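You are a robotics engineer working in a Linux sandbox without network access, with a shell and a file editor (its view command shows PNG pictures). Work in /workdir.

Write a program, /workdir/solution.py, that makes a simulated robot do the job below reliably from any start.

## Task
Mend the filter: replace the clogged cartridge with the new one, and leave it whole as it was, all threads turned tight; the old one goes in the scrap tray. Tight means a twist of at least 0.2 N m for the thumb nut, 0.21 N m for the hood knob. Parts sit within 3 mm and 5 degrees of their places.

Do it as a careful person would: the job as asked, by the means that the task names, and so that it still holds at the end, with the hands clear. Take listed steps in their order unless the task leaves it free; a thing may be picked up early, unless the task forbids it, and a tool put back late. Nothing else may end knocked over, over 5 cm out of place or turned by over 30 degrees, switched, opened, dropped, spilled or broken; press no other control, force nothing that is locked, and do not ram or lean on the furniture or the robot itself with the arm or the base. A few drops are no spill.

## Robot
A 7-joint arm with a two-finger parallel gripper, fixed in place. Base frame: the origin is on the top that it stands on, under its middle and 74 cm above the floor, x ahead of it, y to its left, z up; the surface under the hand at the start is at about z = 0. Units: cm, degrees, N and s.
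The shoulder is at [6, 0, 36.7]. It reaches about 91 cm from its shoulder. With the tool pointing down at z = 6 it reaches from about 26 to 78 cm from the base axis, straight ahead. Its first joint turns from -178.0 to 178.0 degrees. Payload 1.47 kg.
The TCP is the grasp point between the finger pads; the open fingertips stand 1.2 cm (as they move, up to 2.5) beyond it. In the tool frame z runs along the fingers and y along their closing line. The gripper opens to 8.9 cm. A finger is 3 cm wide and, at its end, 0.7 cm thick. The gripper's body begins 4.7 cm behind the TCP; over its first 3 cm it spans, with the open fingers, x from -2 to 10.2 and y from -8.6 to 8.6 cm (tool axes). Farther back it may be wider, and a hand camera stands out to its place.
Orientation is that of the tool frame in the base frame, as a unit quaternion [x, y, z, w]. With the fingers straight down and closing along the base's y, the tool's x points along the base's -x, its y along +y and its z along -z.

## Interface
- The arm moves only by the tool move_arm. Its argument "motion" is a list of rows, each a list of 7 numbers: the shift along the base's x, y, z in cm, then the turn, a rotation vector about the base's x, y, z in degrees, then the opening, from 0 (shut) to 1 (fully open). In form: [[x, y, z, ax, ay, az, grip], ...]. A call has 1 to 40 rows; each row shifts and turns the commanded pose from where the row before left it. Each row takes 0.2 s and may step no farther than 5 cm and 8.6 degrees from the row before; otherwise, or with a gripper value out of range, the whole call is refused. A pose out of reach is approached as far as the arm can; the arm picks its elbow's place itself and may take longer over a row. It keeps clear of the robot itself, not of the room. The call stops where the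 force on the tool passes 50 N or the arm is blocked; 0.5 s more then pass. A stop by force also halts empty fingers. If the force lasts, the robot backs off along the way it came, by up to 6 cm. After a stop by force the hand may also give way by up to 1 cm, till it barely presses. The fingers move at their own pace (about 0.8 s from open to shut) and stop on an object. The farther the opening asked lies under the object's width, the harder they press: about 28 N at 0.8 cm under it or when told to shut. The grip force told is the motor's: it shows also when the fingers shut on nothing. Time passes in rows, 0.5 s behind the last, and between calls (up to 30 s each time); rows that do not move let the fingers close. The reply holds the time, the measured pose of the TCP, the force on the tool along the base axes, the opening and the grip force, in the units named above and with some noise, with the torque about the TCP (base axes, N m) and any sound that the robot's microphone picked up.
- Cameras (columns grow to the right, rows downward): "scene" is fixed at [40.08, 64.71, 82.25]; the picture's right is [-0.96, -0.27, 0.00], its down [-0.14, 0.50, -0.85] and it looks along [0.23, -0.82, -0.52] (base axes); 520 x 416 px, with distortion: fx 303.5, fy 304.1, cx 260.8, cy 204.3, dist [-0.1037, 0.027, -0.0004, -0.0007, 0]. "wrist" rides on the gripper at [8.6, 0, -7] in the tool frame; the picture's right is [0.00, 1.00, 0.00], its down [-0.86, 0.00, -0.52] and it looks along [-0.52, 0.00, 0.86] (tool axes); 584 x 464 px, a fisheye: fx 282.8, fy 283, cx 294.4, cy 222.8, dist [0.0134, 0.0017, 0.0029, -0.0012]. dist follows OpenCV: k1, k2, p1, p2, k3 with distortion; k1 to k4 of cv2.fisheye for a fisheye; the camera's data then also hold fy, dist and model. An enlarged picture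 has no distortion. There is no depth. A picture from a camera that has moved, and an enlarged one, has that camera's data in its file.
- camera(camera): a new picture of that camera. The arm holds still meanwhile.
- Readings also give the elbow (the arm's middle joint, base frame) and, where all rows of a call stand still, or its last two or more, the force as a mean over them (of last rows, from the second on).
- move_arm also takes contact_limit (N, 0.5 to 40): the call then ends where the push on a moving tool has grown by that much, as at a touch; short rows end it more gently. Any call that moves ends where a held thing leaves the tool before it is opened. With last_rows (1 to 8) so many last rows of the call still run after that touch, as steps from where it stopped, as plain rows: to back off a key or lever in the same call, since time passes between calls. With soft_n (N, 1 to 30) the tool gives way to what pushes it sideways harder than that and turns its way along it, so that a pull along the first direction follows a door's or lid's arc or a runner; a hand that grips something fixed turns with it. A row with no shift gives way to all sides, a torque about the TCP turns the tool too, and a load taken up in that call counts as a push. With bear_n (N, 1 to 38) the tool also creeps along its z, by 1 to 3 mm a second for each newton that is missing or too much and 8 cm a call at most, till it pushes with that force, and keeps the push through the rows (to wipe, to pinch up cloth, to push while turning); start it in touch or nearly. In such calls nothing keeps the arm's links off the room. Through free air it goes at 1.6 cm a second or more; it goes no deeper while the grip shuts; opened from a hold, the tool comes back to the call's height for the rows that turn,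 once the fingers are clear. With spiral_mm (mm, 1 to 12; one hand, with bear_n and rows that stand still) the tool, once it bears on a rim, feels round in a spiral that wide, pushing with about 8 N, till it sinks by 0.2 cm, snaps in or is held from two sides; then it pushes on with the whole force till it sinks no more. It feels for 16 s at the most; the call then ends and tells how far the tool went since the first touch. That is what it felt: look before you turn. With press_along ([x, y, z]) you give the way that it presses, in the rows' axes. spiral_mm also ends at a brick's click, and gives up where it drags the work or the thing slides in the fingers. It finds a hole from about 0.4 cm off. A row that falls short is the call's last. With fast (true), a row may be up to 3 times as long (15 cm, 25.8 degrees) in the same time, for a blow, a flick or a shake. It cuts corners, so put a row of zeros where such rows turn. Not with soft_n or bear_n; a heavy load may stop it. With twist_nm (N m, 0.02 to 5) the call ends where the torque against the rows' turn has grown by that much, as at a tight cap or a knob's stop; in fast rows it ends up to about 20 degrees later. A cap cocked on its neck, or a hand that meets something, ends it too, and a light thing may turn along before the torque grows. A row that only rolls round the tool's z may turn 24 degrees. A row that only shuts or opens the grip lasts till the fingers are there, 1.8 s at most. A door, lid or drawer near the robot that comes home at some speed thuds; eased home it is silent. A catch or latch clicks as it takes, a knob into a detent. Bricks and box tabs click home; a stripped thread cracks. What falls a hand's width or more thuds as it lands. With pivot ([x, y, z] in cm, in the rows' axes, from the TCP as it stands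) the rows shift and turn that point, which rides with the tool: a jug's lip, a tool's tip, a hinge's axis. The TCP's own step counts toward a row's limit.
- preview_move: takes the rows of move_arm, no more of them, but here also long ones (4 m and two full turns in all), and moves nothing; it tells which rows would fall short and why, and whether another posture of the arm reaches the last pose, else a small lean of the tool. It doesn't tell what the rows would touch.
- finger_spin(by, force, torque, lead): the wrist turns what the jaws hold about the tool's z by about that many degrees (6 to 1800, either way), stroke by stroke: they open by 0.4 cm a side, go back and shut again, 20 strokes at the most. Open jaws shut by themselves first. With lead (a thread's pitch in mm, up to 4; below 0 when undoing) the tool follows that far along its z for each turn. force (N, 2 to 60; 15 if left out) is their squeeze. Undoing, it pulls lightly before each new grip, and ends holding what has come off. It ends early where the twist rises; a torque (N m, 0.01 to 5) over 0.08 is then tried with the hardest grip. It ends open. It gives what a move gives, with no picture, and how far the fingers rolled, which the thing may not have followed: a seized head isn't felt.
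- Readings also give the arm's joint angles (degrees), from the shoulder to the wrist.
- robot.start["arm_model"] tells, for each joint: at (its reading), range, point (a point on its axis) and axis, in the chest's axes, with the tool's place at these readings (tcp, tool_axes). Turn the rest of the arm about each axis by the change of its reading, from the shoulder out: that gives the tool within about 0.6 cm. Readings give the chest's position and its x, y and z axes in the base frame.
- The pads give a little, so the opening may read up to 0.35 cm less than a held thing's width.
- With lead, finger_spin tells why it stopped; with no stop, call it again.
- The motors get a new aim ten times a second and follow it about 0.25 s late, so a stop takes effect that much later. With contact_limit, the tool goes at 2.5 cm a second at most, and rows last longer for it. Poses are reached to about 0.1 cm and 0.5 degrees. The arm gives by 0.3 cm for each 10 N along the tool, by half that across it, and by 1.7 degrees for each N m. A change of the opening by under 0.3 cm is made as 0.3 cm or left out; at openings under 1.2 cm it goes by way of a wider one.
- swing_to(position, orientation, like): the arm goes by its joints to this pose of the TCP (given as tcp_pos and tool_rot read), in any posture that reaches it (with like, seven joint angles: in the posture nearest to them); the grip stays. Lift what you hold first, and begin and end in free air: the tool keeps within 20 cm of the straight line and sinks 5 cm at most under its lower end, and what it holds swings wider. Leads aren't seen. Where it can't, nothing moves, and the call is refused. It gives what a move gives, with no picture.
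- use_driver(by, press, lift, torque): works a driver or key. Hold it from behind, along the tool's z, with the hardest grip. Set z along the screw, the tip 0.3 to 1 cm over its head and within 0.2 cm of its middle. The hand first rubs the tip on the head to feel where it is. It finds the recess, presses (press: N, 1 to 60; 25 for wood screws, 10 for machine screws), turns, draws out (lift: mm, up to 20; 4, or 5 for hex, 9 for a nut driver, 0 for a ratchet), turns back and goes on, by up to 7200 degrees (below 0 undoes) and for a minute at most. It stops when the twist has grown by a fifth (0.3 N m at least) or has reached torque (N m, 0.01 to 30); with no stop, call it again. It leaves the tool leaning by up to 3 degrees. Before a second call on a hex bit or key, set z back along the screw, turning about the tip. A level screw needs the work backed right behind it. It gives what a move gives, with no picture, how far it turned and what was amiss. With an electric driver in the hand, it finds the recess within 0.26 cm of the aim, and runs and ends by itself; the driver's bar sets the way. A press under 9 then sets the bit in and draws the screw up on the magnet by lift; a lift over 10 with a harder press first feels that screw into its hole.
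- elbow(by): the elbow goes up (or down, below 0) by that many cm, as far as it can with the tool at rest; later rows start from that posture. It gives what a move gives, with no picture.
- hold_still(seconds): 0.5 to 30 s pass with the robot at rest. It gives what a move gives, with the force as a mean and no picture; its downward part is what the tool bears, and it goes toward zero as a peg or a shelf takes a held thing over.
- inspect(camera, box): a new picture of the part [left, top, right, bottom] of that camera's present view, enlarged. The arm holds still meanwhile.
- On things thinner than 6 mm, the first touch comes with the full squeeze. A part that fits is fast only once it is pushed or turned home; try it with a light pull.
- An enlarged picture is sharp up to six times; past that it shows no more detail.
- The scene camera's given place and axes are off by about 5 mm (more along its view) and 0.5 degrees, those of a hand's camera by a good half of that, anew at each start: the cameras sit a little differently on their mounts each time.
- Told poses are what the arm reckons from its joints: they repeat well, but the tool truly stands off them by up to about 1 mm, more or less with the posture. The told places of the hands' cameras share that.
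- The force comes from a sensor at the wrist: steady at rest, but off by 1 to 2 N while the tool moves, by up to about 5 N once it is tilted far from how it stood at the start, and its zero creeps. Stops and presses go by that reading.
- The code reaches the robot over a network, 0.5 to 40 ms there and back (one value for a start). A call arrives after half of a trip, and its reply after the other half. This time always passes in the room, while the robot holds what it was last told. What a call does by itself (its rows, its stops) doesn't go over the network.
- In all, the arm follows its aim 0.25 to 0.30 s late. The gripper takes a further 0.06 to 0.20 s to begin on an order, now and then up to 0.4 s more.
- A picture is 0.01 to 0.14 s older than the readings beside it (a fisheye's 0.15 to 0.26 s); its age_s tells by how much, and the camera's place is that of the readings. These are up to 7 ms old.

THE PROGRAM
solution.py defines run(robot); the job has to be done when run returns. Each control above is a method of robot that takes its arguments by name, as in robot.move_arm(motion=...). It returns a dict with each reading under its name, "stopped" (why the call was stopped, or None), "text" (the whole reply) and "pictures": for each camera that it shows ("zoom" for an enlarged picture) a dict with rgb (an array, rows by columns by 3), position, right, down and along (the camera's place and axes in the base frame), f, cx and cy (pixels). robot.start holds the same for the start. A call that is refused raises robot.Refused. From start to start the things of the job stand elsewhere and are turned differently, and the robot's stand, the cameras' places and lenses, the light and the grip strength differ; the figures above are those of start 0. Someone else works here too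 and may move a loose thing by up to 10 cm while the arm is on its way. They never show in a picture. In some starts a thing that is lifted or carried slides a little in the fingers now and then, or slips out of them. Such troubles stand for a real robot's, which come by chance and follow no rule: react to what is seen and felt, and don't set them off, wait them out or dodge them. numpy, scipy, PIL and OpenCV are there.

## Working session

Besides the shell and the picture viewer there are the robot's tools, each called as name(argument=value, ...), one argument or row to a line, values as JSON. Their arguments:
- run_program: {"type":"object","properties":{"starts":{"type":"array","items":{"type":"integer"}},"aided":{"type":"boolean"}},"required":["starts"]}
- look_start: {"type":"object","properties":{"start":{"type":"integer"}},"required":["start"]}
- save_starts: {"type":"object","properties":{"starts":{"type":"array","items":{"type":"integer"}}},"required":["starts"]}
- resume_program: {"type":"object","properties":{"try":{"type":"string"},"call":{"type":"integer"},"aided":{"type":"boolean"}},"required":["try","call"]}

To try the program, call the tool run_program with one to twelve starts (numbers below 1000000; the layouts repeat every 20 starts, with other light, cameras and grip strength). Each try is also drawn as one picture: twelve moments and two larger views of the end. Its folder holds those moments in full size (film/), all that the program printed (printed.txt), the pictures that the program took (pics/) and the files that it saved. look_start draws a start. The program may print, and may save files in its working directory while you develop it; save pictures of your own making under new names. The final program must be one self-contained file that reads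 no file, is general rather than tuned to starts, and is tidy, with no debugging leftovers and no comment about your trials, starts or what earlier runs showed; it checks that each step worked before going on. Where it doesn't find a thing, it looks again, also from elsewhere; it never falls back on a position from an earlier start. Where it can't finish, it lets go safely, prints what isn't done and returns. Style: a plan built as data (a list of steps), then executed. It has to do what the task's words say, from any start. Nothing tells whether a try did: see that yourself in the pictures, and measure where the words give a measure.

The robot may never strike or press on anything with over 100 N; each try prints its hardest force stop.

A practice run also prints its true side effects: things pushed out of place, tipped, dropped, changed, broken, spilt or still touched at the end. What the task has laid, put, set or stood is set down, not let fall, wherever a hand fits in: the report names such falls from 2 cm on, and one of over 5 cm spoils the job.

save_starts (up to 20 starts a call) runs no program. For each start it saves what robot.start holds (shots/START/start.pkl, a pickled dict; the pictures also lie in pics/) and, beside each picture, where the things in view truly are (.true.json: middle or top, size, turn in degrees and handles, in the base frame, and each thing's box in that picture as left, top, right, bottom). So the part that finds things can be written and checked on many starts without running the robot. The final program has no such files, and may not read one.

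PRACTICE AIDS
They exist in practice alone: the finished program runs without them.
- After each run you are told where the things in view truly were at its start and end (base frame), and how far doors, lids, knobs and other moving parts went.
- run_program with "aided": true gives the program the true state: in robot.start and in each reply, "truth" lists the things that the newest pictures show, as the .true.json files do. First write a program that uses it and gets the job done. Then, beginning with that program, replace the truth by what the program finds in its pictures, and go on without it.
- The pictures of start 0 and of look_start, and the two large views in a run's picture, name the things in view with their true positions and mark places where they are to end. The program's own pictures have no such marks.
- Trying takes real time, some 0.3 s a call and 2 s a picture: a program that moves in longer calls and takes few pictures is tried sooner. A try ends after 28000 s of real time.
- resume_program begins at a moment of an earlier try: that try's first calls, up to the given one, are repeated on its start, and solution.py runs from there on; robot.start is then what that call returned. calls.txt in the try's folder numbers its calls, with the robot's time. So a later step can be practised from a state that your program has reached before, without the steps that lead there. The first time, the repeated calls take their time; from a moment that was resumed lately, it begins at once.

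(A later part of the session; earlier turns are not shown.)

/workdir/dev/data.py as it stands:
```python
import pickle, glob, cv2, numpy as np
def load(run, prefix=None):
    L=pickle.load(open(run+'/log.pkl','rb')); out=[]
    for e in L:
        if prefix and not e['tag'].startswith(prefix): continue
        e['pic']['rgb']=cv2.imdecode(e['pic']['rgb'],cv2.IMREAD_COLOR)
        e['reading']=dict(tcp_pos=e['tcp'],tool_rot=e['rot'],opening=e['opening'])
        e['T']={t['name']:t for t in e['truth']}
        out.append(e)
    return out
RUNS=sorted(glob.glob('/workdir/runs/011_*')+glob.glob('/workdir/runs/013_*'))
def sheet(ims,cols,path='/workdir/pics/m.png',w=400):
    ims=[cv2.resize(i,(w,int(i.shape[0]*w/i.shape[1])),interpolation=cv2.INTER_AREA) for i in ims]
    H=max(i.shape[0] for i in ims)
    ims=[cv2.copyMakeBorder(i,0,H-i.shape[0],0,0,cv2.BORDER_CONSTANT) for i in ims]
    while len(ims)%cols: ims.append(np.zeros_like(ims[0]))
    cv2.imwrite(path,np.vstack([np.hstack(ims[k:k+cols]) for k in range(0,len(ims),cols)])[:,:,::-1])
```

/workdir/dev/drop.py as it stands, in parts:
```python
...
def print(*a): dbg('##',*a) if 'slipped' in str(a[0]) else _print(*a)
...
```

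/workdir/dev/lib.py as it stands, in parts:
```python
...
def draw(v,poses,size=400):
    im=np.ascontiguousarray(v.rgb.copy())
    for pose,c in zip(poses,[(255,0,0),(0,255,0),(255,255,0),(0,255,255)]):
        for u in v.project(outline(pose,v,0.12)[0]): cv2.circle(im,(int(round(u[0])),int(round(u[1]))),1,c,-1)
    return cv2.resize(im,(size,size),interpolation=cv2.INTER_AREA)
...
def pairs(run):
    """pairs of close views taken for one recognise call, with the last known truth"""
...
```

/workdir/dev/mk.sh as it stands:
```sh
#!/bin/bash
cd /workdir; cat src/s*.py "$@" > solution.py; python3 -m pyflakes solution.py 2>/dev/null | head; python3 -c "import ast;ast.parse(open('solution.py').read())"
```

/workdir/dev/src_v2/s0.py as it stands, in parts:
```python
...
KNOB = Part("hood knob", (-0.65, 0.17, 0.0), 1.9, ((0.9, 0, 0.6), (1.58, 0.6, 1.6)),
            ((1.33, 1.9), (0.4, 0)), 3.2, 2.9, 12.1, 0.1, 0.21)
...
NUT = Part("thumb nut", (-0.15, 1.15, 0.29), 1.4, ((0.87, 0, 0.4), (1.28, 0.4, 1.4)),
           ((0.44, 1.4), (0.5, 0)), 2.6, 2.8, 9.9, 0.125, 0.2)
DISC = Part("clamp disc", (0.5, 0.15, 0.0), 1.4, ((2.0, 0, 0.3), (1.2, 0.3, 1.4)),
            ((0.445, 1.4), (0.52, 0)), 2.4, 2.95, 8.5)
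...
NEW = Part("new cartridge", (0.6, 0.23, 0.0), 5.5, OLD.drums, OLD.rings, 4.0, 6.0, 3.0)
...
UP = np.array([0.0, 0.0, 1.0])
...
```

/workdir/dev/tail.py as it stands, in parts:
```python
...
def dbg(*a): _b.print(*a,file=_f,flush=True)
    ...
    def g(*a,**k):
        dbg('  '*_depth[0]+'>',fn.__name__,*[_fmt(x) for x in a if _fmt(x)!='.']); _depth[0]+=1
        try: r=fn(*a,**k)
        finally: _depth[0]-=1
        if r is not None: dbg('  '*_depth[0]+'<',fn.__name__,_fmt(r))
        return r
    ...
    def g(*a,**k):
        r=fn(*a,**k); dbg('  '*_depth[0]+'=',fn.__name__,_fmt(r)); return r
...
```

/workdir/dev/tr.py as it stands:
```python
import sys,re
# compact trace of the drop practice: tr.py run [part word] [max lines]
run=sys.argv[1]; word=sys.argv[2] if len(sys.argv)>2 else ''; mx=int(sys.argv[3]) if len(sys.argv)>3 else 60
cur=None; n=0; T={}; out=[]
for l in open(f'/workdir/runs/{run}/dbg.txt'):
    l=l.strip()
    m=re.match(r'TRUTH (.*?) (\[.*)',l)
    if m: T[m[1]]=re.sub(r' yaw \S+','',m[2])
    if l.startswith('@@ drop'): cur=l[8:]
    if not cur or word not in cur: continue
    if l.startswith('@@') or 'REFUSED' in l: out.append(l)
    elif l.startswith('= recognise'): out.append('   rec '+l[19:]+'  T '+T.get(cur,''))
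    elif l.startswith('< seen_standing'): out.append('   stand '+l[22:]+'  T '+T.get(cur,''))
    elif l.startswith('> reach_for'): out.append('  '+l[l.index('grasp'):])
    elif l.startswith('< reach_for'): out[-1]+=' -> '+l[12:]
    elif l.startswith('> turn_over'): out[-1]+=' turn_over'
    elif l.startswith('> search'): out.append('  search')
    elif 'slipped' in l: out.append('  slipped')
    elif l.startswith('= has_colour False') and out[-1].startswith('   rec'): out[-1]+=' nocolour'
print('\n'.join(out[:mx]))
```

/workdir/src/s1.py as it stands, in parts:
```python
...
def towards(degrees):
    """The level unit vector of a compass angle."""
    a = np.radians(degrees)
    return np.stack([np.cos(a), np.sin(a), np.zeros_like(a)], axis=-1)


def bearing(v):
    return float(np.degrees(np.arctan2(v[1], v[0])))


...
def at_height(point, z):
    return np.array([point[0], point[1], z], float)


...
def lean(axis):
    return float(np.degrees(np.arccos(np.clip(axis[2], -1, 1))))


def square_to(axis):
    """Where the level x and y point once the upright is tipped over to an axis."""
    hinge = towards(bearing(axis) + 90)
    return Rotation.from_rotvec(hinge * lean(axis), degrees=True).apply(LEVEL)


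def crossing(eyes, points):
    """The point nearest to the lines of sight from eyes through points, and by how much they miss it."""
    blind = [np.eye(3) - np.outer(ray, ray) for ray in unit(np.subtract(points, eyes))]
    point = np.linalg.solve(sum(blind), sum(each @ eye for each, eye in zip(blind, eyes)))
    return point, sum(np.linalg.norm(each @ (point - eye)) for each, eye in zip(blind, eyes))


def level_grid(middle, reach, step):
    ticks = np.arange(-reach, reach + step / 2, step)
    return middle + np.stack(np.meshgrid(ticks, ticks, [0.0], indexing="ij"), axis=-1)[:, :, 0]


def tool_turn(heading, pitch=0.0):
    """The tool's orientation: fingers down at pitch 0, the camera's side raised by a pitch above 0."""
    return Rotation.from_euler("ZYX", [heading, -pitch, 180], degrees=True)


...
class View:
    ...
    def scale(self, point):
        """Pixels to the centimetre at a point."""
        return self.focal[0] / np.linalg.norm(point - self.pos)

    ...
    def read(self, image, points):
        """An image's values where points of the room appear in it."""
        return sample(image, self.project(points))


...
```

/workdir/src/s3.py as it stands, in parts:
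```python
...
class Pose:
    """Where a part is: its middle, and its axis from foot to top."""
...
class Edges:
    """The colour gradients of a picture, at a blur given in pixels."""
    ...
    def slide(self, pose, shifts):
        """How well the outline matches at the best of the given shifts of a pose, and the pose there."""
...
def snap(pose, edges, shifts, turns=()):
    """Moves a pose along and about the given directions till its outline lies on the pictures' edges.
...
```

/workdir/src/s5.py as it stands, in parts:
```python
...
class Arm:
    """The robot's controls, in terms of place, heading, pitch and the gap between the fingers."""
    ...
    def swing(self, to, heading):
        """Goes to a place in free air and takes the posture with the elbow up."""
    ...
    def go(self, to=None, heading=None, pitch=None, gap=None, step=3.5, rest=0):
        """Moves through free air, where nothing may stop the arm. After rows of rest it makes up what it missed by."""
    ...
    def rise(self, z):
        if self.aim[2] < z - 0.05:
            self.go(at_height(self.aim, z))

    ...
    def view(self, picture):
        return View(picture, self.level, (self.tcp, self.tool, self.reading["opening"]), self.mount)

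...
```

View /workdir/pics/b1.png

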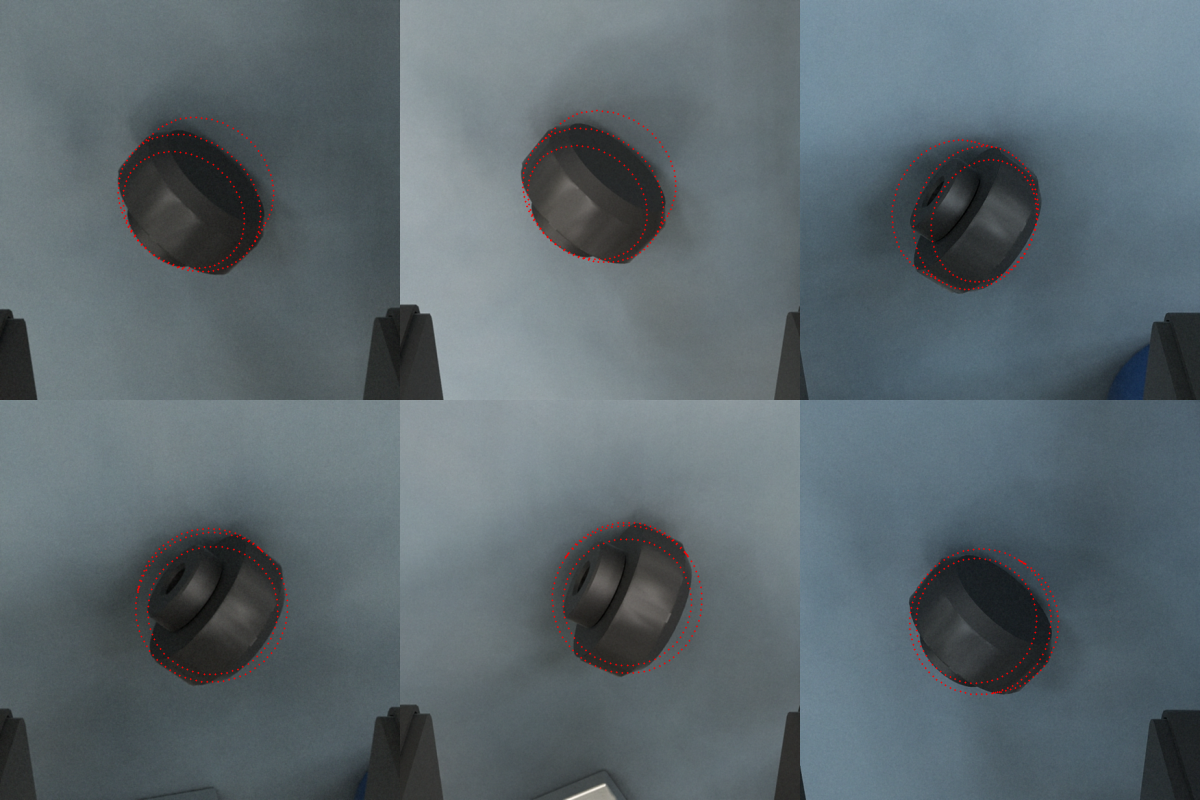

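```bash
cd /workdir; cat > dev/b2.py <<'E'
exec(open('dev/lib.py').read())
ims=[]
for run in ('030_start35','030_start37','030_start33'):
    c=[p for p in pairs(run) if p[0] is KNOB and p[3] and p[3]['tilt']==90 and np.linalg.norm(np.array(p[3]['centre'])-p[1])<3]
    part,guess,views,T,tone=c[0]
    coarse = [Edges(view, (0.05 + 0.02 * part.size) * view.scale(guess)) for view in views]
    fine = [Edges(view) for view in views]
    match=lambda pose,P: [round(e.slide(pose, np.zeros((1, 3)))[0],2) for e in P]
    shifts=level_grid(np.zeros(3), 1.3 + 0.45 * part.size, 0.08 + 0.03 * part.size).reshape(-1,3)
    res=[]
    for tilt in (30,60,90,120,150):
      for side in towards(np.arange(0,360,15.)):
        pose=Pose(part,guess,np.cos(np.radians(tilt))*UP+np.sin(np.radians(tilt))*side)
        scores, seen = zip(*[edges.slide(pose, shifts @ edges.view.axes) for edges in coarse])
        middle, miss = crossing([view.pos for view in views], [each.middle for each in seen])
        res.append((sum(scores)-0.3*miss,tilt,bearing(side),np.round(scores,2),miss,Pose(part,middle,pose.axis)))
    res.sort(key=lambda r:-r[0])
    for r in res[:4]+[r for r in res if r[1]==90][:2]:
        p=snap(r[5],fine,np.eye(3),square_to(r[5].axis))[0]
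        print('%.2f %d %.0f %s miss %.2f'%r[:5],r[5].middle.round(2),'->',p.middle.round(2),'%.0f/%.0f'%(lean(p.axis),bearing(p.axis)),match(p,fine),match(p,coarse))
    ims+=[draw(v,[snap([r for r in res if r[1]==90][0][5],fine,np.eye(3),square_to(p.axis))[0]],400) for v in views]
    print(T['centre'],T['yaw'])
cv2.imwrite('pics/b1.png',np.vstack([np.hstack(ims[0::2]),np.hstack(ims[1::2])])[...,::-1])
E
python3 dev/b2.py
```

```text
1.34 30 45 [0.69 0.66] miss 0.06 [61.15  8.32  1.1 ] -> [61.16  8.3   1.1 ] 25/62 [0.43, 0.27] [0.66, 0.67]
1.33 30 30 [0.71 0.63] miss 0.04 [61.13  8.35  0.97] -> [61.07  8.35  1.04] 36/28 [0.22, 0.23] [0.7, 0.65]
1.32 30 90 [0.65 0.68] miss 0.04 [61.27  8.45  1.44] -> [61.26  8.36  1.3 ] 34/95 [0.31, 0.23] [0.65, 0.6]
1.31 30 15 [0.66 0.66] miss 0.06 [61.15  8.32  1.1 ] -> [61.06  8.4   1.14] 29/8 [0.32, 0.36] [0.62, 0.64]
0.89 90 -45 [0.49 0.47] miss 0.22 [61.22  8.52  1.44] -> [61.22  8.55  1.56] 90/-52 [0.52, 0.68] [0.59, 0.65]
0.85 90 -60 [0.35 0.51] miss 0.03 [61.19  8.57  1.56] -> [61.22  8.55  1.56] 90/-52 [0.52, 0.68] [0.59, 0.65]
[61.2, 8.5, 1.6] 38.0
1.38 30 30 [0.7  0.68] miss 0.00 [58.06  2.19  1.02] -> [57.99  2.14  1.  ] 31/29 [0.25, 0.28] [0.63, 0.68]
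1.37 30 15 [0.7  0.69] miss 0.07 [57.95  2.2   0.88] -> [57.92  2.24  0.96] 30/5 [0.34, 0.29] [0.64, 0.61]
1.30 30 0 [0.73 0.65] miss 0.25 [58.03  2.25  1.14] -> [57.98  2.34  1.16] 35/-11 [0.42, 0.3] [0.6, 0.61]
1.29 30 90 [0.65 0.64] miss 0.01 [58.23  2.26  1.28] -> [58.24  2.15  1.29] 34/91 [0.32, 0.25] [0.65, 0.62]
1.04 90 -60 [0.52 0.57] miss 0.16 [58.19  2.36  1.52] -> [58.19  2.35  1.53] 90/-56 [0.63, 0.65] [0.62, 0.58]
0.65 90 -45 [0.38 0.27] miss 0.02 [58.39  2.33  1.77] -> [58.23  2.31  1.62] 89/-52 [0.42, 0.32] [0.55, 0.48]
[58.2, 2.4, 1.6] -146.0
1.41 30 15 [0.7  0.73] miss 0.06 [56.44 14.64  1.04] -> [56.32 14.66  1.09] 34/7 [0.28, 0.36] [0.66, 0.64]
1.38 30 30 [0.66 0.72] miss 0.02 [56.34 14.63  0.93] -> [56.31 14.63  0.98] 36/21 [0.31, 0.27] [0.62, 0.71]
1.35 30 0 [0.67 0.71] miss 0.10 [56.38 14.73  1.05] -> [56.36 14.7   1.07] 31/2 [0.29, 0.31] [0.69, 0.62]
1.30 30 90 [0.64 0.67] miss 0.04 [56.61 14.59  1.4 ] -> [56.64 14.58  1.35] 31/104 [0.2, 0.33] [0.61, 0.69]
1.25 90 -45 [0.64 0.61] miss 0.01 [56.49 14.73  1.4 ] -> [56.52 14.78  1.5 ] 90/-44 [0.71, 0.67] [0.65, 0.65]
0.87 90 135 [0.5  0.39] miss 0.05 [56.74 14.57  1.38] -> [56.74 14.56  1.5 ] 90/136 [0.4, 0.31] [0.5, 0.43]
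[56.5, 14.9, 1.6] 46.0
```

View /workdir/pics/b1.png

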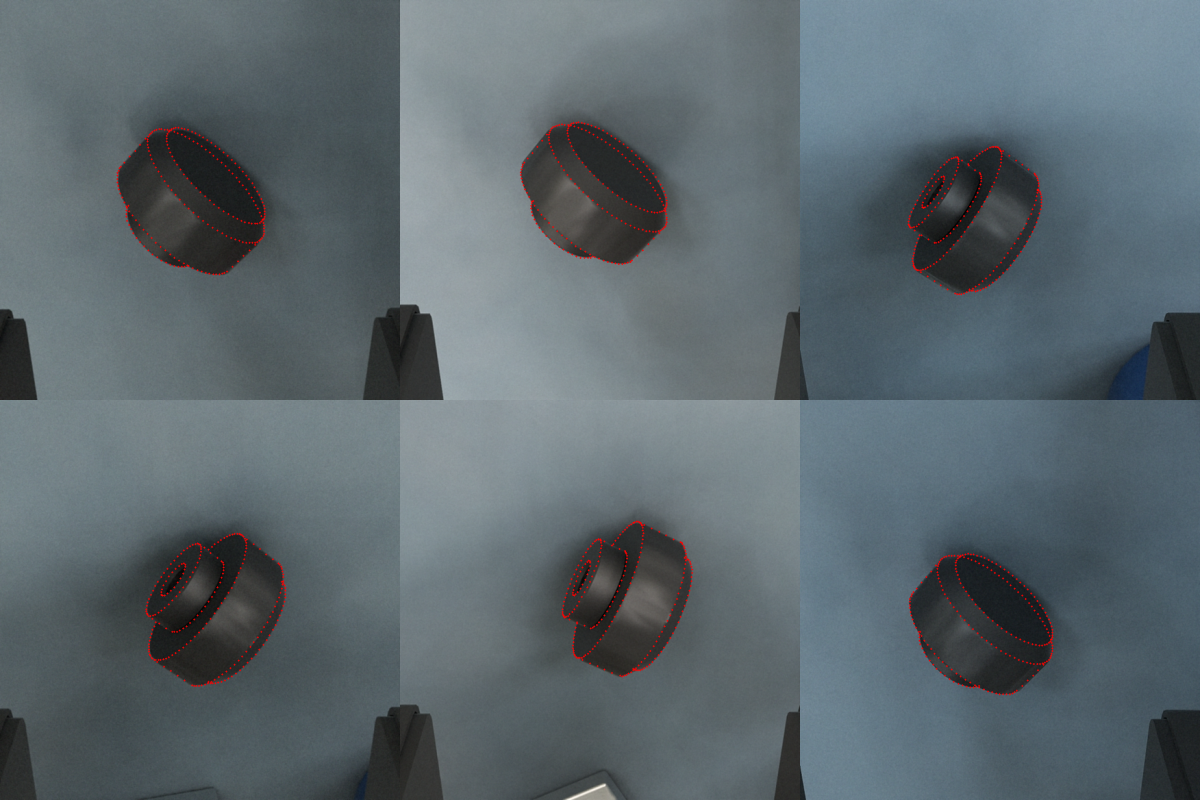

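```bash
cd /workdir; python3 dev/tr.py 030_start33 disc 14 | cut -c1-120; python3 dev/tr.py 030_start37 disc 30 | grep -v '^   stand' | cut -c1-120; awk '/@@ drop clamp/{f=1} f&&/> turn_over/{c++} f&&c==1' runs/030_start33/dbg.txt | head -24 | sed 's/^ *//' | cut -c1-170
```

```text
@@ drop clamp disc
   stand @[70.34 -0.41  0.  ] lean 0/0  T [70.2, -0.3, 0.7] tilt 0
  grasp [70.3 -0.4  3. ] h50 w2.4 p0 turn0 -> True
  slipped
  search
   rec @[53.13  7.23  1.03] lean 110/95, 0.15)  T [73.3, 12.1, 0.7] tilt 180
   rec @[73.33 11.99  1.27] lean 178/21, 0.90)  T [73.3, 12.1, 0.7] tilt 180
   rec @[73.37 12.01  1.27] lean 180/0, 0.85)  T [73.3, 12.1, 0.7] tilt 180
  grasp [73.6 10.9  2.9] h-81 w4.0 p-33 turn180 -> True turn_over
   rec @[46.68 14.03  2.66] lean 120/95, 0.06)  T [48.1, 11.4, 0.7] tilt 180
  search
   rec @[48.16 11.31  1.29] lean 180/0, 0.90)  T [48.1, 11.4, 0.7] tilt 180
  grasp [48.8 12.2  2.9] h53 w4.0 p-33 turn180 -> True turn_over
   rec @[46.85 12.28  0.36] lean 136/161, 0.37)  T [47.0, 12.2, 0.7] tilt 180
@@ drop clamp disc
  grasp [59.7  3.4  3. ] h53 w2.4 p0 turn0 -> True
  slipped
  search
   rec @[52.79 -2.5   2.16] lean 107/93, 0.30)  T [52.2, 2.7, 1.3] tilt 134
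   rec @[51.84  3.11  1.73] lean 133/-57, 0.77)  T [52.2, 2.7, 1.3] tilt 134
   rec @[51.85  3.13  1.74] lean 133/-57, 0.75)  T [52.2, 2.7, 1.3] tilt 134
  grasp [51.9  3.   2.8] h-57 w4.0 p-0 turn0 -> True turn_over
   rec @[60.04  4.05  1.28] lean 180/0, 0.85)  T [60.1, 4.0, 0.7] tilt 180
  grasp [61.2  4.1  2.9] h4 w4.0 p-33 turn180 -> True turn_over
   rec @[61.32 -2.51  1.33] lean 178/127, 0.82)  T [61.3, -2.5, 0.7] tilt 180
   rec @[61.33 -2.49  1.31] lean 178/141, 0.94)  T [61.3, -2.5, 0.7] tilt 180
  grasp [61.  -1.4  2.9] h108 w4.0 p-33 turn178 -> True turn_over
   rec @[61.14 -2.32  1.33] lean 179/139, 0.89)  T [61.1, -2.3, 0.7] tilt 180
   rec @[61.13 -2.28  1.27] lean 180/0, 0.88)  T [61.1, -2.3, 0.7] tilt 180
  grasp [60.8 -1.2  2.9] h108 w4.0 p-33 turn180 -> True turn_over
   rec @[61.02 -2.52  1.34] lean 180/-1, 0.87)  T [61.0, -2.5, 0.7] tilt 180
   rec @[61.04 -2.5   1.29] lean 179/-179, 0.91)  T [61.0, -2.5, 0.7] tilt 180
  grasp [60.7 -1.4  2.9] h108 w4.0 p-33 turn179 -> True turn_over
   rec @[58.47 -1.06  1.1 ] lean 120/109, 0.29)  T [58.8, -2.9, 0.7] tilt 180
  search
   rec @[58.79 -2.97  1.3 ] lean 180/-55, 0.72)  T [58.8, -2.9, 0.7] tilt 180
  grasp [58.7 -1.9  2.9] h97 w4.0 p-33 turn180 -> True turn_over
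   rec @[62.26 -1.18 -0.43] lean 122/115, 0.19)  T [64.5, -1.9, 0.7] tilt 180
  search
   rec @[64.46 -1.94  1.3 ] lean 180/0, 0.59)  T [64.5, -1.9, 0.7] tilt 180
  grasp [64.9 -0.9  2.9] h68 w4.0 p-33 turn180 -> True turn_over
   rec @[57.34  2.08 -0.13] lean 0/-36, 0.86)  T [57.4, 2.1, 0.7] tilt 0
   rec @[57.32  2.09 -0.17] lean 0/0, 0.79)  T [57.4, 2.1, 0.7] tilt 0
> turn_over p disc@[73.37 12.01  1.27] lean 180/0 grasp [73.6 10.9  2.9] h-81 w4.0 p-33 turn180
. 744 t1306 [73.52, 10.94, 30.12] h-81 p-33.0 F [0.4, 0.6, -0.3] Tz 0.03 o 3.88 18.6 
. 745 t1308 [51.06, 3.03, 30.06] h-81 p0.1 F [-0.2, 0.0, -0.6] Tz 0.01 o 3.88 18.1 
. 746 t1310 [51.1, 3.03, 30.06] h-81 p0.1 F [0.0, 0.1, -0.7] Tz 0.01 o 3.88 18.7 
. 747 t1311 [51.06, 2.88, 30.03] h-81 p0.1 F [0.0, 0.0, -0.5] Tz 0.01 o 3.88 18.4 
. 748 camera
TRUTH clamp disc [51.1, 2.7, 27.5] yaw 80.0 tilt 147
. 749 preview_move every row is in reach
. 750 t1313 [43.5, 15.87, 20.99] h-40 p-0.4 F [0.0, 0.0, -0.5] Tz 0.01 o 3.88 18.6 
. 751 t1316 [43.54, 15.91, 21.02] h-41 p79.8 F [-0.3, -0.4, -1.0] Tz 0.05 o 3.88 18.3 
. 752 t1324 [43.6, 15.94, 5.01] h-40 p80.0 F [-0.1, -0.4, -0.5] Tz 0.03 o 3.88 18.5 contact_limit=3 
. 753 t1325 [43.59, 15.85, 4.23] h-40 p80.1 F [-0.1, -0.1, -1.0] Tz 0.0 o 3.88 18.4 contact_limit=3 
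. 754 t1326 [43.59, 15.86, 4.23] h-40 p80.1 F [0.0, 0.0, -0.7] Tz -0.02 o 6.19 0.0 
. 755 t1328 [43.52, 15.81, 20.97] h-40 p79.9 F [-0.3, -0.5, -0.5] Tz 0.06 o 6.19 0.0 
. 756 t1331 [43.55, 15.9, 21.0] h-40 p-0.0 F [0.2, 0.2, -0.3] Tz 0.01 o 6.19 0.1 
> locate clamp disc
> seen_standing clamp disc [44.69 14.96  0.7 ]
> close_view clamp disc [44.69 14.96  0.7 ]
> hover [44.69 14.96  8.4 ] -21.49 4.40
. 757 t1332 [43.55, 15.87, 32.0] h-40 p-0.0 F [0.0, 0.3, -0.5] Tz -0.01 o 6.19 0.0 
. 758 t1333 [43.57, 15.89, 32.0] h-40 p0.0 F [0.2, 0.3, -0.5] Tz 0.0 o 6.19 0.2 
. 759 t1336 [43.59, 15.92, 31.97] h-40 p0.3 F [-0.1, 0.2, 0.0] Tz 0.01 o 6.19 0.0 
. 760 t1337 [44.67, 14.94, 25.02] h-22 p-0.1 F [0.4, 0.2, 0.1] Tz 0.01 o 4.41 0.0 
. 761 t1344 [44.7, 14.93, 8.35] h-22 p-0.0 F [0.3, 0.3, -0.2] Tz 0.01 o 4.41 0.1 contact_limit=6 
```

```bash
cd /workdir; python3 - <<'E'
import pickle
for run,n in (('32',782),('35',977),('34',870),('38',765)):
    R=pickle.load(open(f'/workdir/runs/030_start{run}/rec.pkl','rb'))
    print(run,R[n][2]['stopped'],R[n][2]['joint angles'],R[n][2]['elbow'],R[n-1][2].get('joint angles'))
E
c(){ grep -B$3 "\. $2 t" runs/030_start$1/dbg.txt | sed 's/^ *//; s/ F \[.*\] Tz [^ ]*//' | cut -c1-130; echo; }; c 32 1007 14; c 34 870 5; c 35 977 16; c 38 765 7
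```

```text
32 stopped in row 10: the arm was blocked (forearm on something outside); the commanded pose is now the measured one [-74.5, 81.7, 74.7, 101.6, -13.1, 29.8, -84.1] [18.69, -26.8, 39.48] [-33.1, 51.3, 45.5, 74.6, -36.7, 68.9, -41.8]
35 stopped in row 2: the arm was blocked (hand on something outside); the commanded pose is now the measured one [-60.3, 96.4, 61.3, 116.4, -15.9, 19.3, -102.5] [24.28, -22.79, 30.89] [-60.3, 96.6, 61.4, 116.3, -15.9, 18.6, -102.5]
34 stopped in row 3: the force on the tool passed its limit at 50 N (the readings are from after the stop); the commanded pose is now the measured one [-19.0, 46.7, -7.1, 89.2, 11.6, 52.4, 19.1] [29.31, -8.67, 53.0] [-15.3, 42.8, -9.2, 98.9, 9.7, 39.3, 21.1]
38 stopped in row 10: the force on the tool passed its limit at 58 N (the readings are from after the stop); the commanded pose is now the measured one [-62.2, 44.7, 1.4, 53.4, -1.0, 80.6, 17.8] [17.51, -21.51, 53.9] [-67.1, 20.1, 14.0, 92.0, -5.2, 68.2, -31.1]
> hover [ 54.19 -15.36   2.66] -85.83 5.20
. 999 t1816 [54.19, -15.36, 20.97] h-86 p0.0 o 5.21 0.0 
. 1000 t1824 [54.25, -15.4, 2.51] h-86 p-0.1 o 5.25 1.4 contact_limit=6 
. 1001 t1825 [54.24, -15.4, 2.5] h-86 p-0.1 o 5.25 2.2 
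. 1002 t1826 [54.22, -15.39, 2.51] h-86 p0.0 o 5.28 2.3 
. 1003 t1827 [54.21, -15.39, 2.51] h-86 p0.2 o 5.28 2.6 
. 1004 t1828 [54.21, -15.39, 2.51] h-86 p0.2 o 5.28 2.3 
. 1005 t1829 [54.18, -15.37, 2.57] h-86 p0.2 o 5.32 3.0 
. 1006 inspect
< close_view .
= recognise (d knob@[ 55.58 -16.38  -6.73] lean 78/6, 0.22)
> seen_anyhow hood knob [55.5  -9.99  0.95]
> close_view hood knob [55.5  -9.99  0.95] ()
> hover [55.5  -9.99  8.9 ] -90.20 5.20
. 1007 t1834 [54.24, -15.31, 2.84] h-86 p0.2 o 5.25 0.4 stopped in row 2: the force on the tool passed its

. 865 t1511 [59.82, -23.31, 20.97] h-51 p-0.1 o 5.26 0.1 
. 866 t1516 [59.81, -23.35, 8.21] h-51 p-0.2 o 5.26 0.0 contact_limit=6 
. 867 t1518 [59.8, -23.34, 8.23] h-51 p-0.2 o 5.26 0.1 
. 868 t1519 [59.75, -23.25, 8.35] h-51 p-0.2 o 5.26 0.0 
. 869 t1520 [59.7, -23.41, 8.24] h-51 p-0.2 o 5.26 0.1 
. 870 t1521 [59.75, -23.33, 8.52] h-51 p-8.5 o 5.18 0.0 stopped in row 3: the force on the tool passed its

. 964 t1681 [57.47, 13.4, 12.5] h-45 p-20.2 o 5.17 0.0 
. 965 t1685 [57.4, 13.43, 2.9] h-45 p-20.2 o 5.17 0.1 contact_limit=5 
. 966 t1686 [57.4, 13.43, 2.9] h-45 p-20.2 o 3.92 17.6 
< reach_for True
. 967 t1688 [57.41, 13.46, 20.07] h-45 p-20.2 o 3.92 17.9 
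> turn_over tridge@[58.72 12.1   1.92] lean 90/135 grasp [57.4 13.4  2.9] h-45 w4.0 p-20 turn90
. 968 t1689 [57.42, 13.41, 30.01] h-45 p-20.2 o 3.92 17.7 
. 969 t1690 [55.97, -1.97, 30.05] h-45 p0.0 o 3.92 17.3 
. 970 t1692 [55.99, -1.96, 30.03] h-45 p0.0 o 3.92 17.7 
. 971 t1693 [55.92, -1.89, 30.01] h-45 p0.0 o 3.92 17.5 
. 972 camera
TRUTH new cartridge [55.6, -1.6, 28.9] yaw -178.0 tilt 110
. 973 preview_move every row is in reach
. 974 t1697 [56.02, 22.14, 20.99] h82 p0.2 o 3.92 17.7 
. 975 t1700 [55.95, 22.13, 21.03] h83 p70.1 o 3.92 18.0 
. 976 t1709 [56.12, 22.24, 5.9] h86 p70.2 o 3.92 17.5 contact_limit=3 stopped in row 40: the arm was blocked (forearm on
. 977 t1710 [55.83, 22.28, 5.89] h86 p70.3 o 3.92 17.0 stopped in row 2: the arm was blocked (hand on som

. 763 inspect
< close_view .
= recognise (p disc@[ 38.03 -47.71   1.14] lean 87/85, 0.34)
> seen_anyhow clamp disc [ 37.24 -68.13   0.7 ]
> close_view clamp disc [ 37.24 -68.13   0.7 ] ()
> hover [ 37.24 -68.13   8.4 ] -111.33 4.40
. 764 t1353 [38.45, -47.1, 32.43] h-21 p0.2 o 4.37 0.0 
. 765 t1355 [38.27, -59.34, 32.23] h-79 p1.3 o 4.37 0.0 stopped in row 10: the force on the tool passed it out of reach, approache
```

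```bash
cd /workdir; cat > dev/gr.py <<'E'
import sys,re
run,word,mx=sys.argv[1],sys.argv[2],int(sys.argv[3]); cur=''; n=0; on=False
for l in open(f'/workdir/runs/{run}/dbg.txt'):
    l=l.strip()
    if l.startswith('@@ drop'): cur=l
    if word not in cur: continue
    if l.startswith('< locate'): pose=l[9:]
    if l.startswith('> reach_for'): on=True; g=l[l.index('grasp'):]; mv=[]
    elif on and l.startswith('. ') and ' t' in l: mv.append(l)
    elif l.startswith('< reach_for'):
        on=False
        if 'False' in l:
            i=max(k for k,m in enumerate(mv) if 'contact_limit' in m); f=lambda m: re.sub(r' F \[.*\] Tz \S+|contact_limit=\d |in row.*','',m[2:])
            print(pose[6:],g[6:],'|',f(mv[i]),'|',f(mv[i+1]).split(' o ')[1]); n+=1
            if n>=mx: break
E
python3 dev/gr.py 030_start33 nut 6; python3 dev/gr.py 030_start34 cart 6;  python3 dev/gr.py 030_start34 disc 6; python3 dev/gr.py 030_start39 disc 5
cat > dev/b3.py <<'E'
exec(open('dev/lib.py').read())
ims=[]
for run,P in (('030_start33',NUT),('030_start34',NEW),('030_start39',DISC)):
    c=[p for p in pairs(run) if p[0] is P and p[3] and p[3]['tilt']>60 and np.linalg.norm(np.array(p[3]['centre'])-p[1])<3]
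    ims+=[cv2.resize(v.rgb,(400,400),interpolation=cv2.INTER_AREA) for v in c[-1][2]]
cv2.imwrite('pics/b1.png',np.vstack([np.hstack(ims[0::2]),np.hstack(ims[1::2])])[...,::-1])
E
python3 dev/b3.py
```

```text
@[42.64  2.97  1.2 ] lean 90/137 [41.1  4.4  2.9] h137 w2.6 p-20 turn90 | 348 t545 [41.02, 4.32, 5.36] h137 p-20.0 o 3.81 0.1 stopped  | 3.81 0.6
@[42.64  2.97  1.27] lean 90/138 [41.1  4.4  3. ] h138 w2.6 p-20 turn90 | 373 t595 [41.15, 4.4, 5.37] h137 p-19.8 o 3.81 1.3 stopped  | 3.81 0.2
@[42.64  2.97  1.23] lean 90/137 [41.1  4.4  3. ] h137 w2.6 p-20 turn90 | 400 t651 [41.14, 4.37, 5.3] h137 p-20.3 o 3.81 1.0 stopped  | 3.81 0.0
@[42.64  2.96  1.21] lean 90/137 [41.1  4.4  2.9] h137 w2.6 p-20 turn90 | 423 t699 [41.18, 4.39, 5.3] h137 p-20.0 o 3.81 0.0 stopped  | 3.81 0.0
@[42.66  2.97  1.23] lean 90/137 [41.1  4.4  3. ] h137 w2.6 p-20 turn90 | 450 t757 [41.15, 4.36, 5.26] h137 p-20.1 o 3.81 0.0 stopped  | 3.81 0.1
@[42.84  3.14  1.18] lean 90/137 [41.3  4.5  2.9] h137 w2.6 p-20 turn90 | 477 t808 [41.44, 4.56, 5.37] h137 p-19.9 o 3.67 0.1 stopped  | 3.67 0.0
@[ 48.75 -19.84   1.81] lean 89/-68 [ 50.1 -23.2   2.8] h-68 w4.0 p-19 turn89 | 1331 t2369 [50.15, -23.14, 7.82] h-67 p-19.6 o 5.15 0.1 stopped  | 5.15 0.0
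@[ 48.74 -19.85   1.85] lean 90/-67 [ 50.1 -23.2   2.8] h-67 w4.0 p-20 turn90 | 1355 t2410 [50.11, -23.19, 7.85] h-67 p-19.8 o 5.15 0.0 stopped  | 5.15 0.0
@[ 48.75 -19.84   1.83] lean 90/-68 [ 50.1 -23.2   2.8] h-68 w4.0 p-20 turn90 | 1381 t2454 [50.1, -23.22, 7.83] h-68 p-19.6 o 5.15 0.1 stopped  | 5.15 0.0
@[ 48.76 -19.85   1.82] lean 90/-68 [ 50.1 -23.2   2.8] h-68 w4.0 p-20 turn90 | 1406 t2497 [50.08, -23.23, 7.81] h-68 p-19.6 o 5.15 0.0 stopped  | 5.15 0.0
@[ 50.84 -24.94   1.87] lean 90/112 [ 50.1 -23.2   2.8] h-68 w4.0 p-20 turn90 | 1433 t2542 [50.11, -23.18, 7.86] h-68 p-19.8 o 5.15 0.1 stopped  | 5.15 0.1
@[ 48.73 -19.83   1.79] lean 89/-68 [ 50.1 -23.2   2.8] h-68 w4.0 p-19 turn89 | 1458 t2585 [50.12, -23.17, 7.76] h-68 p-19.4 o 5.15 0.0 stopped  | 5.15 0.1
@[ 65.62 -20.78   1.27] lean 179/-53 [ 66.4 -20.    2.8] h42 w4.0 p-33 turn179 | 798 t1389 [66.31, -20.14, 2.83] h42 p-33.0 o 5.18 0.1 contact_limit=5 | 3.67 0.1
@[ 59.08 -22.5    1.31] lean 179/-57 [ 60.2 -22.3   2.9] h9 w4.0 p-33 turn179 | 844 t1479 [60.36, -22.26, 9.46] h9 p-0.1 o 5.18 0.0 stopped  | 5.18 0.1
@[ 50.41 -21.87   1.69] lean 157/110 [ 50.4 -21.8   2.8] h-50 w4.0 p-0 turn0 | 910 t1313 [50.44, -21.89, 5.19] h-50 p-0.3 o 5.19 0.0 stopped  | 5.19 0.1
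@[ 50.41 -21.84   1.68] lean 157/110 [ 50.4 -21.8   2.7] h-90 w4.0 p-0 turn0 | 931 t1358 [50.52, -21.88, 4.04] h-89 p0.0 o 5.19 0.0 stopped  | 5.19 0.0
@[ 50.41 -21.85   1.7 ] lean 157/109 [ 50.4 -21.8   2.8] h-71 w4.0 p-0 turn0 | 954 t1404 [50.38, -21.77, 4.84] h-72 p0.1 o 5.19 0.0 stopped  | 5.19 0.0
@[ 50.4  -21.85   1.72] lean 157/109 [ 50.4 -21.8   2.8] h-51 w4.0 p-0 turn0 | 973 t1445 [50.24, -21.72, 4.9] h-51 p0.0 o 5.19 0.0 stopped  | 5.19 0.0
@[ 50.39 -21.85   1.68] lean 157/110 [ 50.4 -21.8   2.7] h-90 w4.0 p-0 turn0 | 993 t1488 [50.37, -21.83, 4.12] h-90 p-0.0 o 5.19 0.0 stopped  | 5.19 0.1
```

View /workdir/pics/b1.png

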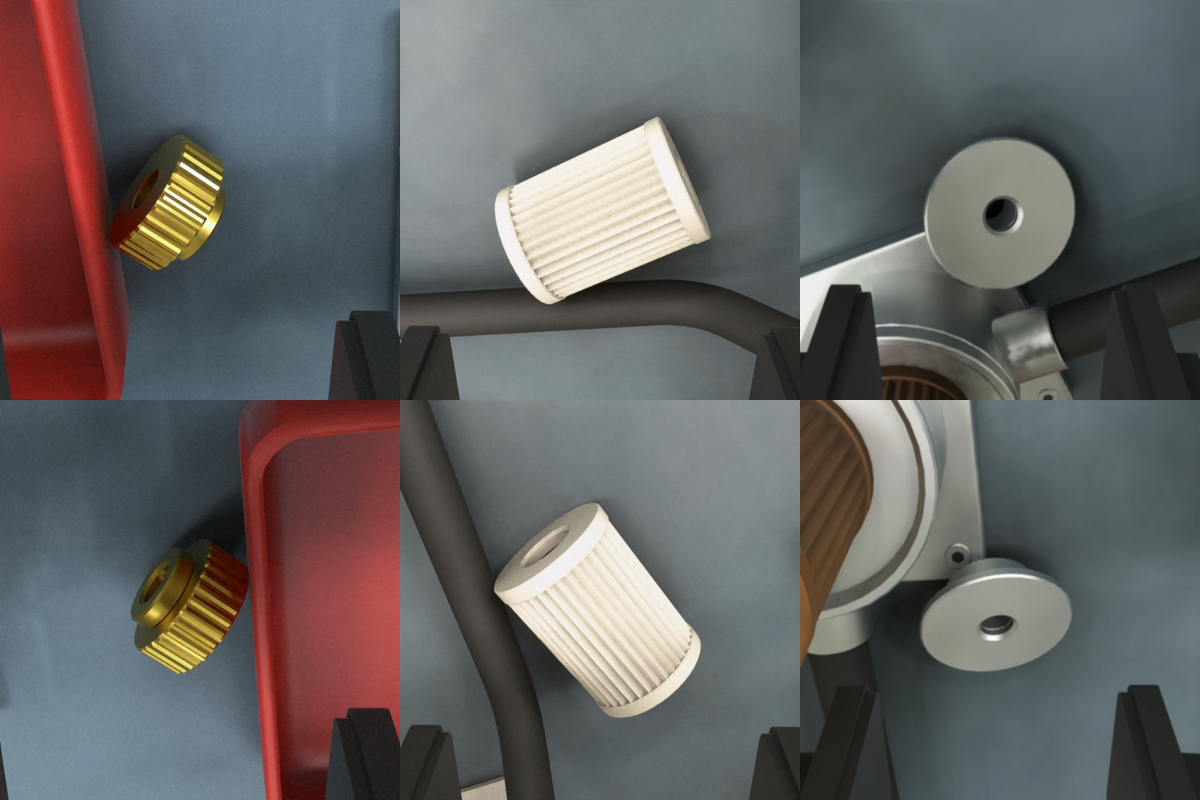

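```bash
cd /workdir; cat > dev/el.py <<'E'

def run(robot):
    arm=Arm(robot)
    def show(t): print(t,np.round(arm.reading['joint angles']).astype(int).tolist(),'elb',np.round(arm.reading['elbow']).astype(int).tolist(),(arm.reading['stopped'] or '')[:40],'t',round(arm.reading['clock']))
    def up():
        arm.reading=robot.elbow(by=30)
    for to,h,lift in (((56,22),82,0),((56,22),82,1),((65,10),-70,1),((40,20),-50,1),((40,20),126,1)):
        arm.rise(40); arm.go(pitch=0.0); arm.swing(at_height(to,40),h); 
        arm.go(at_height(to,34))
        for p in (35,70):
            arm.go(pitch=p)
            if lift: up()
        show('tilted')
        arm.go(at_height(to,20)); show(' down')
        if lift: up(); show(' up'); 
    print(arm.reading['text'][-300:])
E
dev/mk.sh dev/el.py
```

```text
(no output)
```

run_program(
  starts=[20],
  aided=true,
)

```text
start 20: the program ran to its end; ended at 73 s after 48 calls; force stops 0; side effects: none; picture: runs/031_start20/film.png
truly, at the start (base frame, cm): new cartridge middle [56.0, -16.3, 2.8], turned 97.0 degrees; filter hood middle [46.0, -12.0, 7.6], turned 180.0 degrees; hood knob middle [46.0, -12.0, 13.1], turned 180.0 degrees; scrap top [29.5, -10.5, 0.4], turned 180.0 degrees; leaflet middle [20.7, -29.2, 13.3], turned -177.0 degrees; scrap tray middle [29.5, -10.5, 1.5], turned 180.0 degrees
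truly, at the end (base frame, cm): new cartridge middle [56.0, -16.3, 2.8], turned 97.0 degrees; filter hood middle [46.0, -12.0, 7.6], turned 180.0 degrees; hood knob middle [46.0, -12.0, 13.1], turned 180.0 degrees; scrap top [29.5, -10.5, 0.4], turned 180.0 degrees; scrap tray middle [29.5, -10.5, 1.5], turned 180.0 degrees
tilted [0, 11, 3, 122, 81, 69, -129] elb [17, 0, 64]  t 10
 down [-1, 29, 4, 120, 87, 66, -147] elb [25, 0, 60]  t 12
tilted [-1, 11, 3, 122, 81, 69, -129] elb [17, 0, 64]  t 23
 down [1, 29, 2, 120, 88, 67, -147] elb [25, 0, 60]  t 24
 up [1, 29, 2, 120, 88, 67, -147] elb [25, 0, 60]  t 25
tilted [46, 35, -19, 89, -58, 82, 121] elb [22, 14, 58]  t 39
 down [44, 49, -18, 89, -57, 75, 133] elb [25, 17, 52]  t 40
 up [44, 49, -18, 89, -57, 75, 133] elb [25, 17, 52]  t 41
tilted [31, 4, 34, 130, -60, 94, 139] elb [10, 6, 66]  t 53
 down [34, 26, 30, 130, -68, 92, 159] elb [18, 12, 61]  t 55
 up [50, 23, 13, 130, -64, 86, 156] elb [16, 13, 62]  t 56
tilted [19, 13, -20, 117, 53, 105, -143] elb [17, 2, 64]  t 70
 down [17, 30, -16, 118, 56, 95, -158] elb [25, 4, 59]  t 72
 up [17, 30, -17, 118, 56, 95, -158] elb [25, 4, 59]  t 73
torque: [0.09, 0.1, 0.08]
opening: 8.88
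finger_force: 0.0
joint angles: [16.7, 30.2, -16.6, 118.2, 55.7, 95.1, -157.6]
elbow: [24.7, 4.01, 59.49]
out of reach, approached as far as the arm can: row 1
chest position: [-0.02, 0.01, 36.69]
chest axes: [[1.0, 0.0, 0.0], [0.0, 1.0, 0.0], [0.0, 0.0, 1.0]]
```

```bash
cd /workdir; cat > dev/ik.py <<'E'
exec(open('dev/lib.py').read())
S=pickle.load(open('runs/029_start20/rec.pkl','rb'))[0][2]; M=S['arm_model']
J=M['joints'] if 'joints' in M else None
def fk(q):
    R=np.eye(3); t=np.zeros(3); pts=[]
    for j,a in zip(J,q):
        p=R@np.array(j['point'])+t; ax=R@np.array(j['axis']); pts.append(p)
        r=Rotation.from_rotvec(ax*np.radians(a-j['at'])).as_matrix(); R=r@R; t=r@(t-p)+p
    o=np.array([0,0,36.7])
    return R@np.array(M['tcp'])+t+o,R@np.array(M['tool_axes']).T,np.array(pts)+o
def ik(tcp,h,p,q0):
    T=tool_turn(h,p).as_matrix()
    def f(q):
        x,R,_=fk(q); return np.r_[x-tcp,30*Rotation.from_matrix(R@T.T).as_rotvec(),0.05*q[2]]
    r=least_squares(f,q0); return r.x,np.abs(r.fun[:6]).max()
print([j['range'] for j in J])
for R in (35,45,55,65,72):
    line=[]
    for roll in (25,35,45,55,70,90,110):
        q=np.array([0,20,0,110,0,50,-roll],float)
        for p,z in ((0,21),(20,21),(40,21),(55,21),(70,21),(70,12),(70,3)): q,e=ik(np.array([R,0,z]),roll,p,q)
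        line.append('%d: j7 %4.0f j4 %3.0f j6 %3.0f wz %2.0f%s'%(roll,q[6],q[3],q[5],fk(q)[2][5][2],'!' if e>0.1 else ' '))
    print(R,'|'.join(line))
E
python3 dev/ik.py
```

```text
Traceback (most recent call last):
  File "/workdir/dev/ik.py", line 16, in <module>
    print([j['range'] for j in J])
                               ^
TypeError: 'NoneType' object is not iterable
```

```bash
cd /workdir; python3 -c "
import pickle
M=pickle.load(open('runs/029_start20/rec.pkl','rb'))[0][2]['arm_model']; print(str(M)[:1100])"
```

```text
{'at': [-39.8, -11.81, -3.9, 118.82, -0.82, 72.97, 136.64], 'range': [[-175.0, 175.0], [-116.0, 118.0], [-175.0, 175.0], [-3.0, 181.0], [-175.0, 175.0], [-95.0, 178.0], [-175.0, 175.0]], 'point': [[6.0, 0.0, 0.0], [6.0, 0.0, 0.0], [1.39, 3.84, 28.68], [5.1, 0.28, 29.76], [30.48, -23.85, 27.13], [30.48, -23.85, 27.13], [36.01, -29.06, 17.43]], 'axis': [[0.0, 0.0, 1.0], [0.64, 0.7683, 0.0], [-0.1572, 0.131, 0.9788], [0.6898, 0.7239, 0.0139], [0.695, -0.6566, -0.293], [0.6868, 0.7269, 0.0003], [0.0001, 0.0003, -1.0]], 'slides': [False, False, False, False, False, False, False], 'tcp': [36.01, -29.06, 2.45], 'tool_axes': [[-1.0, 0.0003, -0.0001], [0.0003, 1.0, 0.0003], [0.0001, 0.0003, -1.0]]}
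```

```bash
cd /workdir; sed -i "s/^J=M\['joints'\].*/J=[dict(at=a,range=r,point=p,axis=x) for a,r,p,x in zip(M['at'],M['range'],M['point'],M['axis'])]/; s/^print(\[j\['range'\].*//" dev/ik.py; python3 dev/ik.py
```

```text
35 25: j7 -207 j4 158 j6  81 wz 18 |35: j7 -202 j4 154 j6  75 wz 18 |45: j7 -197 j4 150 j6  71 wz 18 |55: j7 -192 j4 146 j6  69 wz 18 |70: j7 -184 j4 138 j6  68 wz 19 |90: j7 -177 j4 128 j6  72 wz 19 |110: j7 -173 j4 117 j6  78 wz 19 
45 25: j7 -192 j4 149 j6  80 wz 18 |35: j7 -189 j4 145 j6  75 wz 18 |45: j7 -186 j4 140 j6  71 wz 19 |55: j7 -181 j4 134 j6  70 wz 19 |70: j7 -174 j4 125 j6  71 wz 19 |90: j7 -167 j4 112 j6  77 wz 18 |110: j7 -164 j4  97 j6  87 wz 18 
55 25: j7 -181 j4 135 j6  71 wz 19 |35: j7 -178 j4 130 j6  69 wz 19 |45: j7 -174 j4 125 j6  68 wz 19 |55: j7 -170 j4 119 j6  68 wz 18 |70: j7 -163 j4 109 j6  72 wz 18 |90: j7 -156 j4  91 j6  82 wz 18 |110: j7 -152 j4  68 j6  97 wz 18 
65 25: j7 -172 j4 117 j6  61 wz 19 |35: j7 -168 j4 112 j6  61 wz 18 |45: j7 -163 j4 107 j6  63 wz 18 |55: j7 -158 j4 100 j6  66 wz 18 |70: j7 -151 j4  87 j6  73 wz 18 |90: j7 -142 j4  60 j6  88 wz 17 |110: j7 -134 j4  22 j6 108 wz 18!
72 25: j7 -166 j4 101 j6  53 wz 18 |35: j7 -160 j4  97 j6  56 wz 18 |45: j7 -154 j4  91 j6  59 wz 18 |55: j7 -148 j4  83 j6  64 wz 18 |70: j7 -140 j4  66 j6  74 wz 17 |90: j7 -125 j4  21 j6  94 wz 16!|110: j7 -131 j4  22 j6 101 wz 19!
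```

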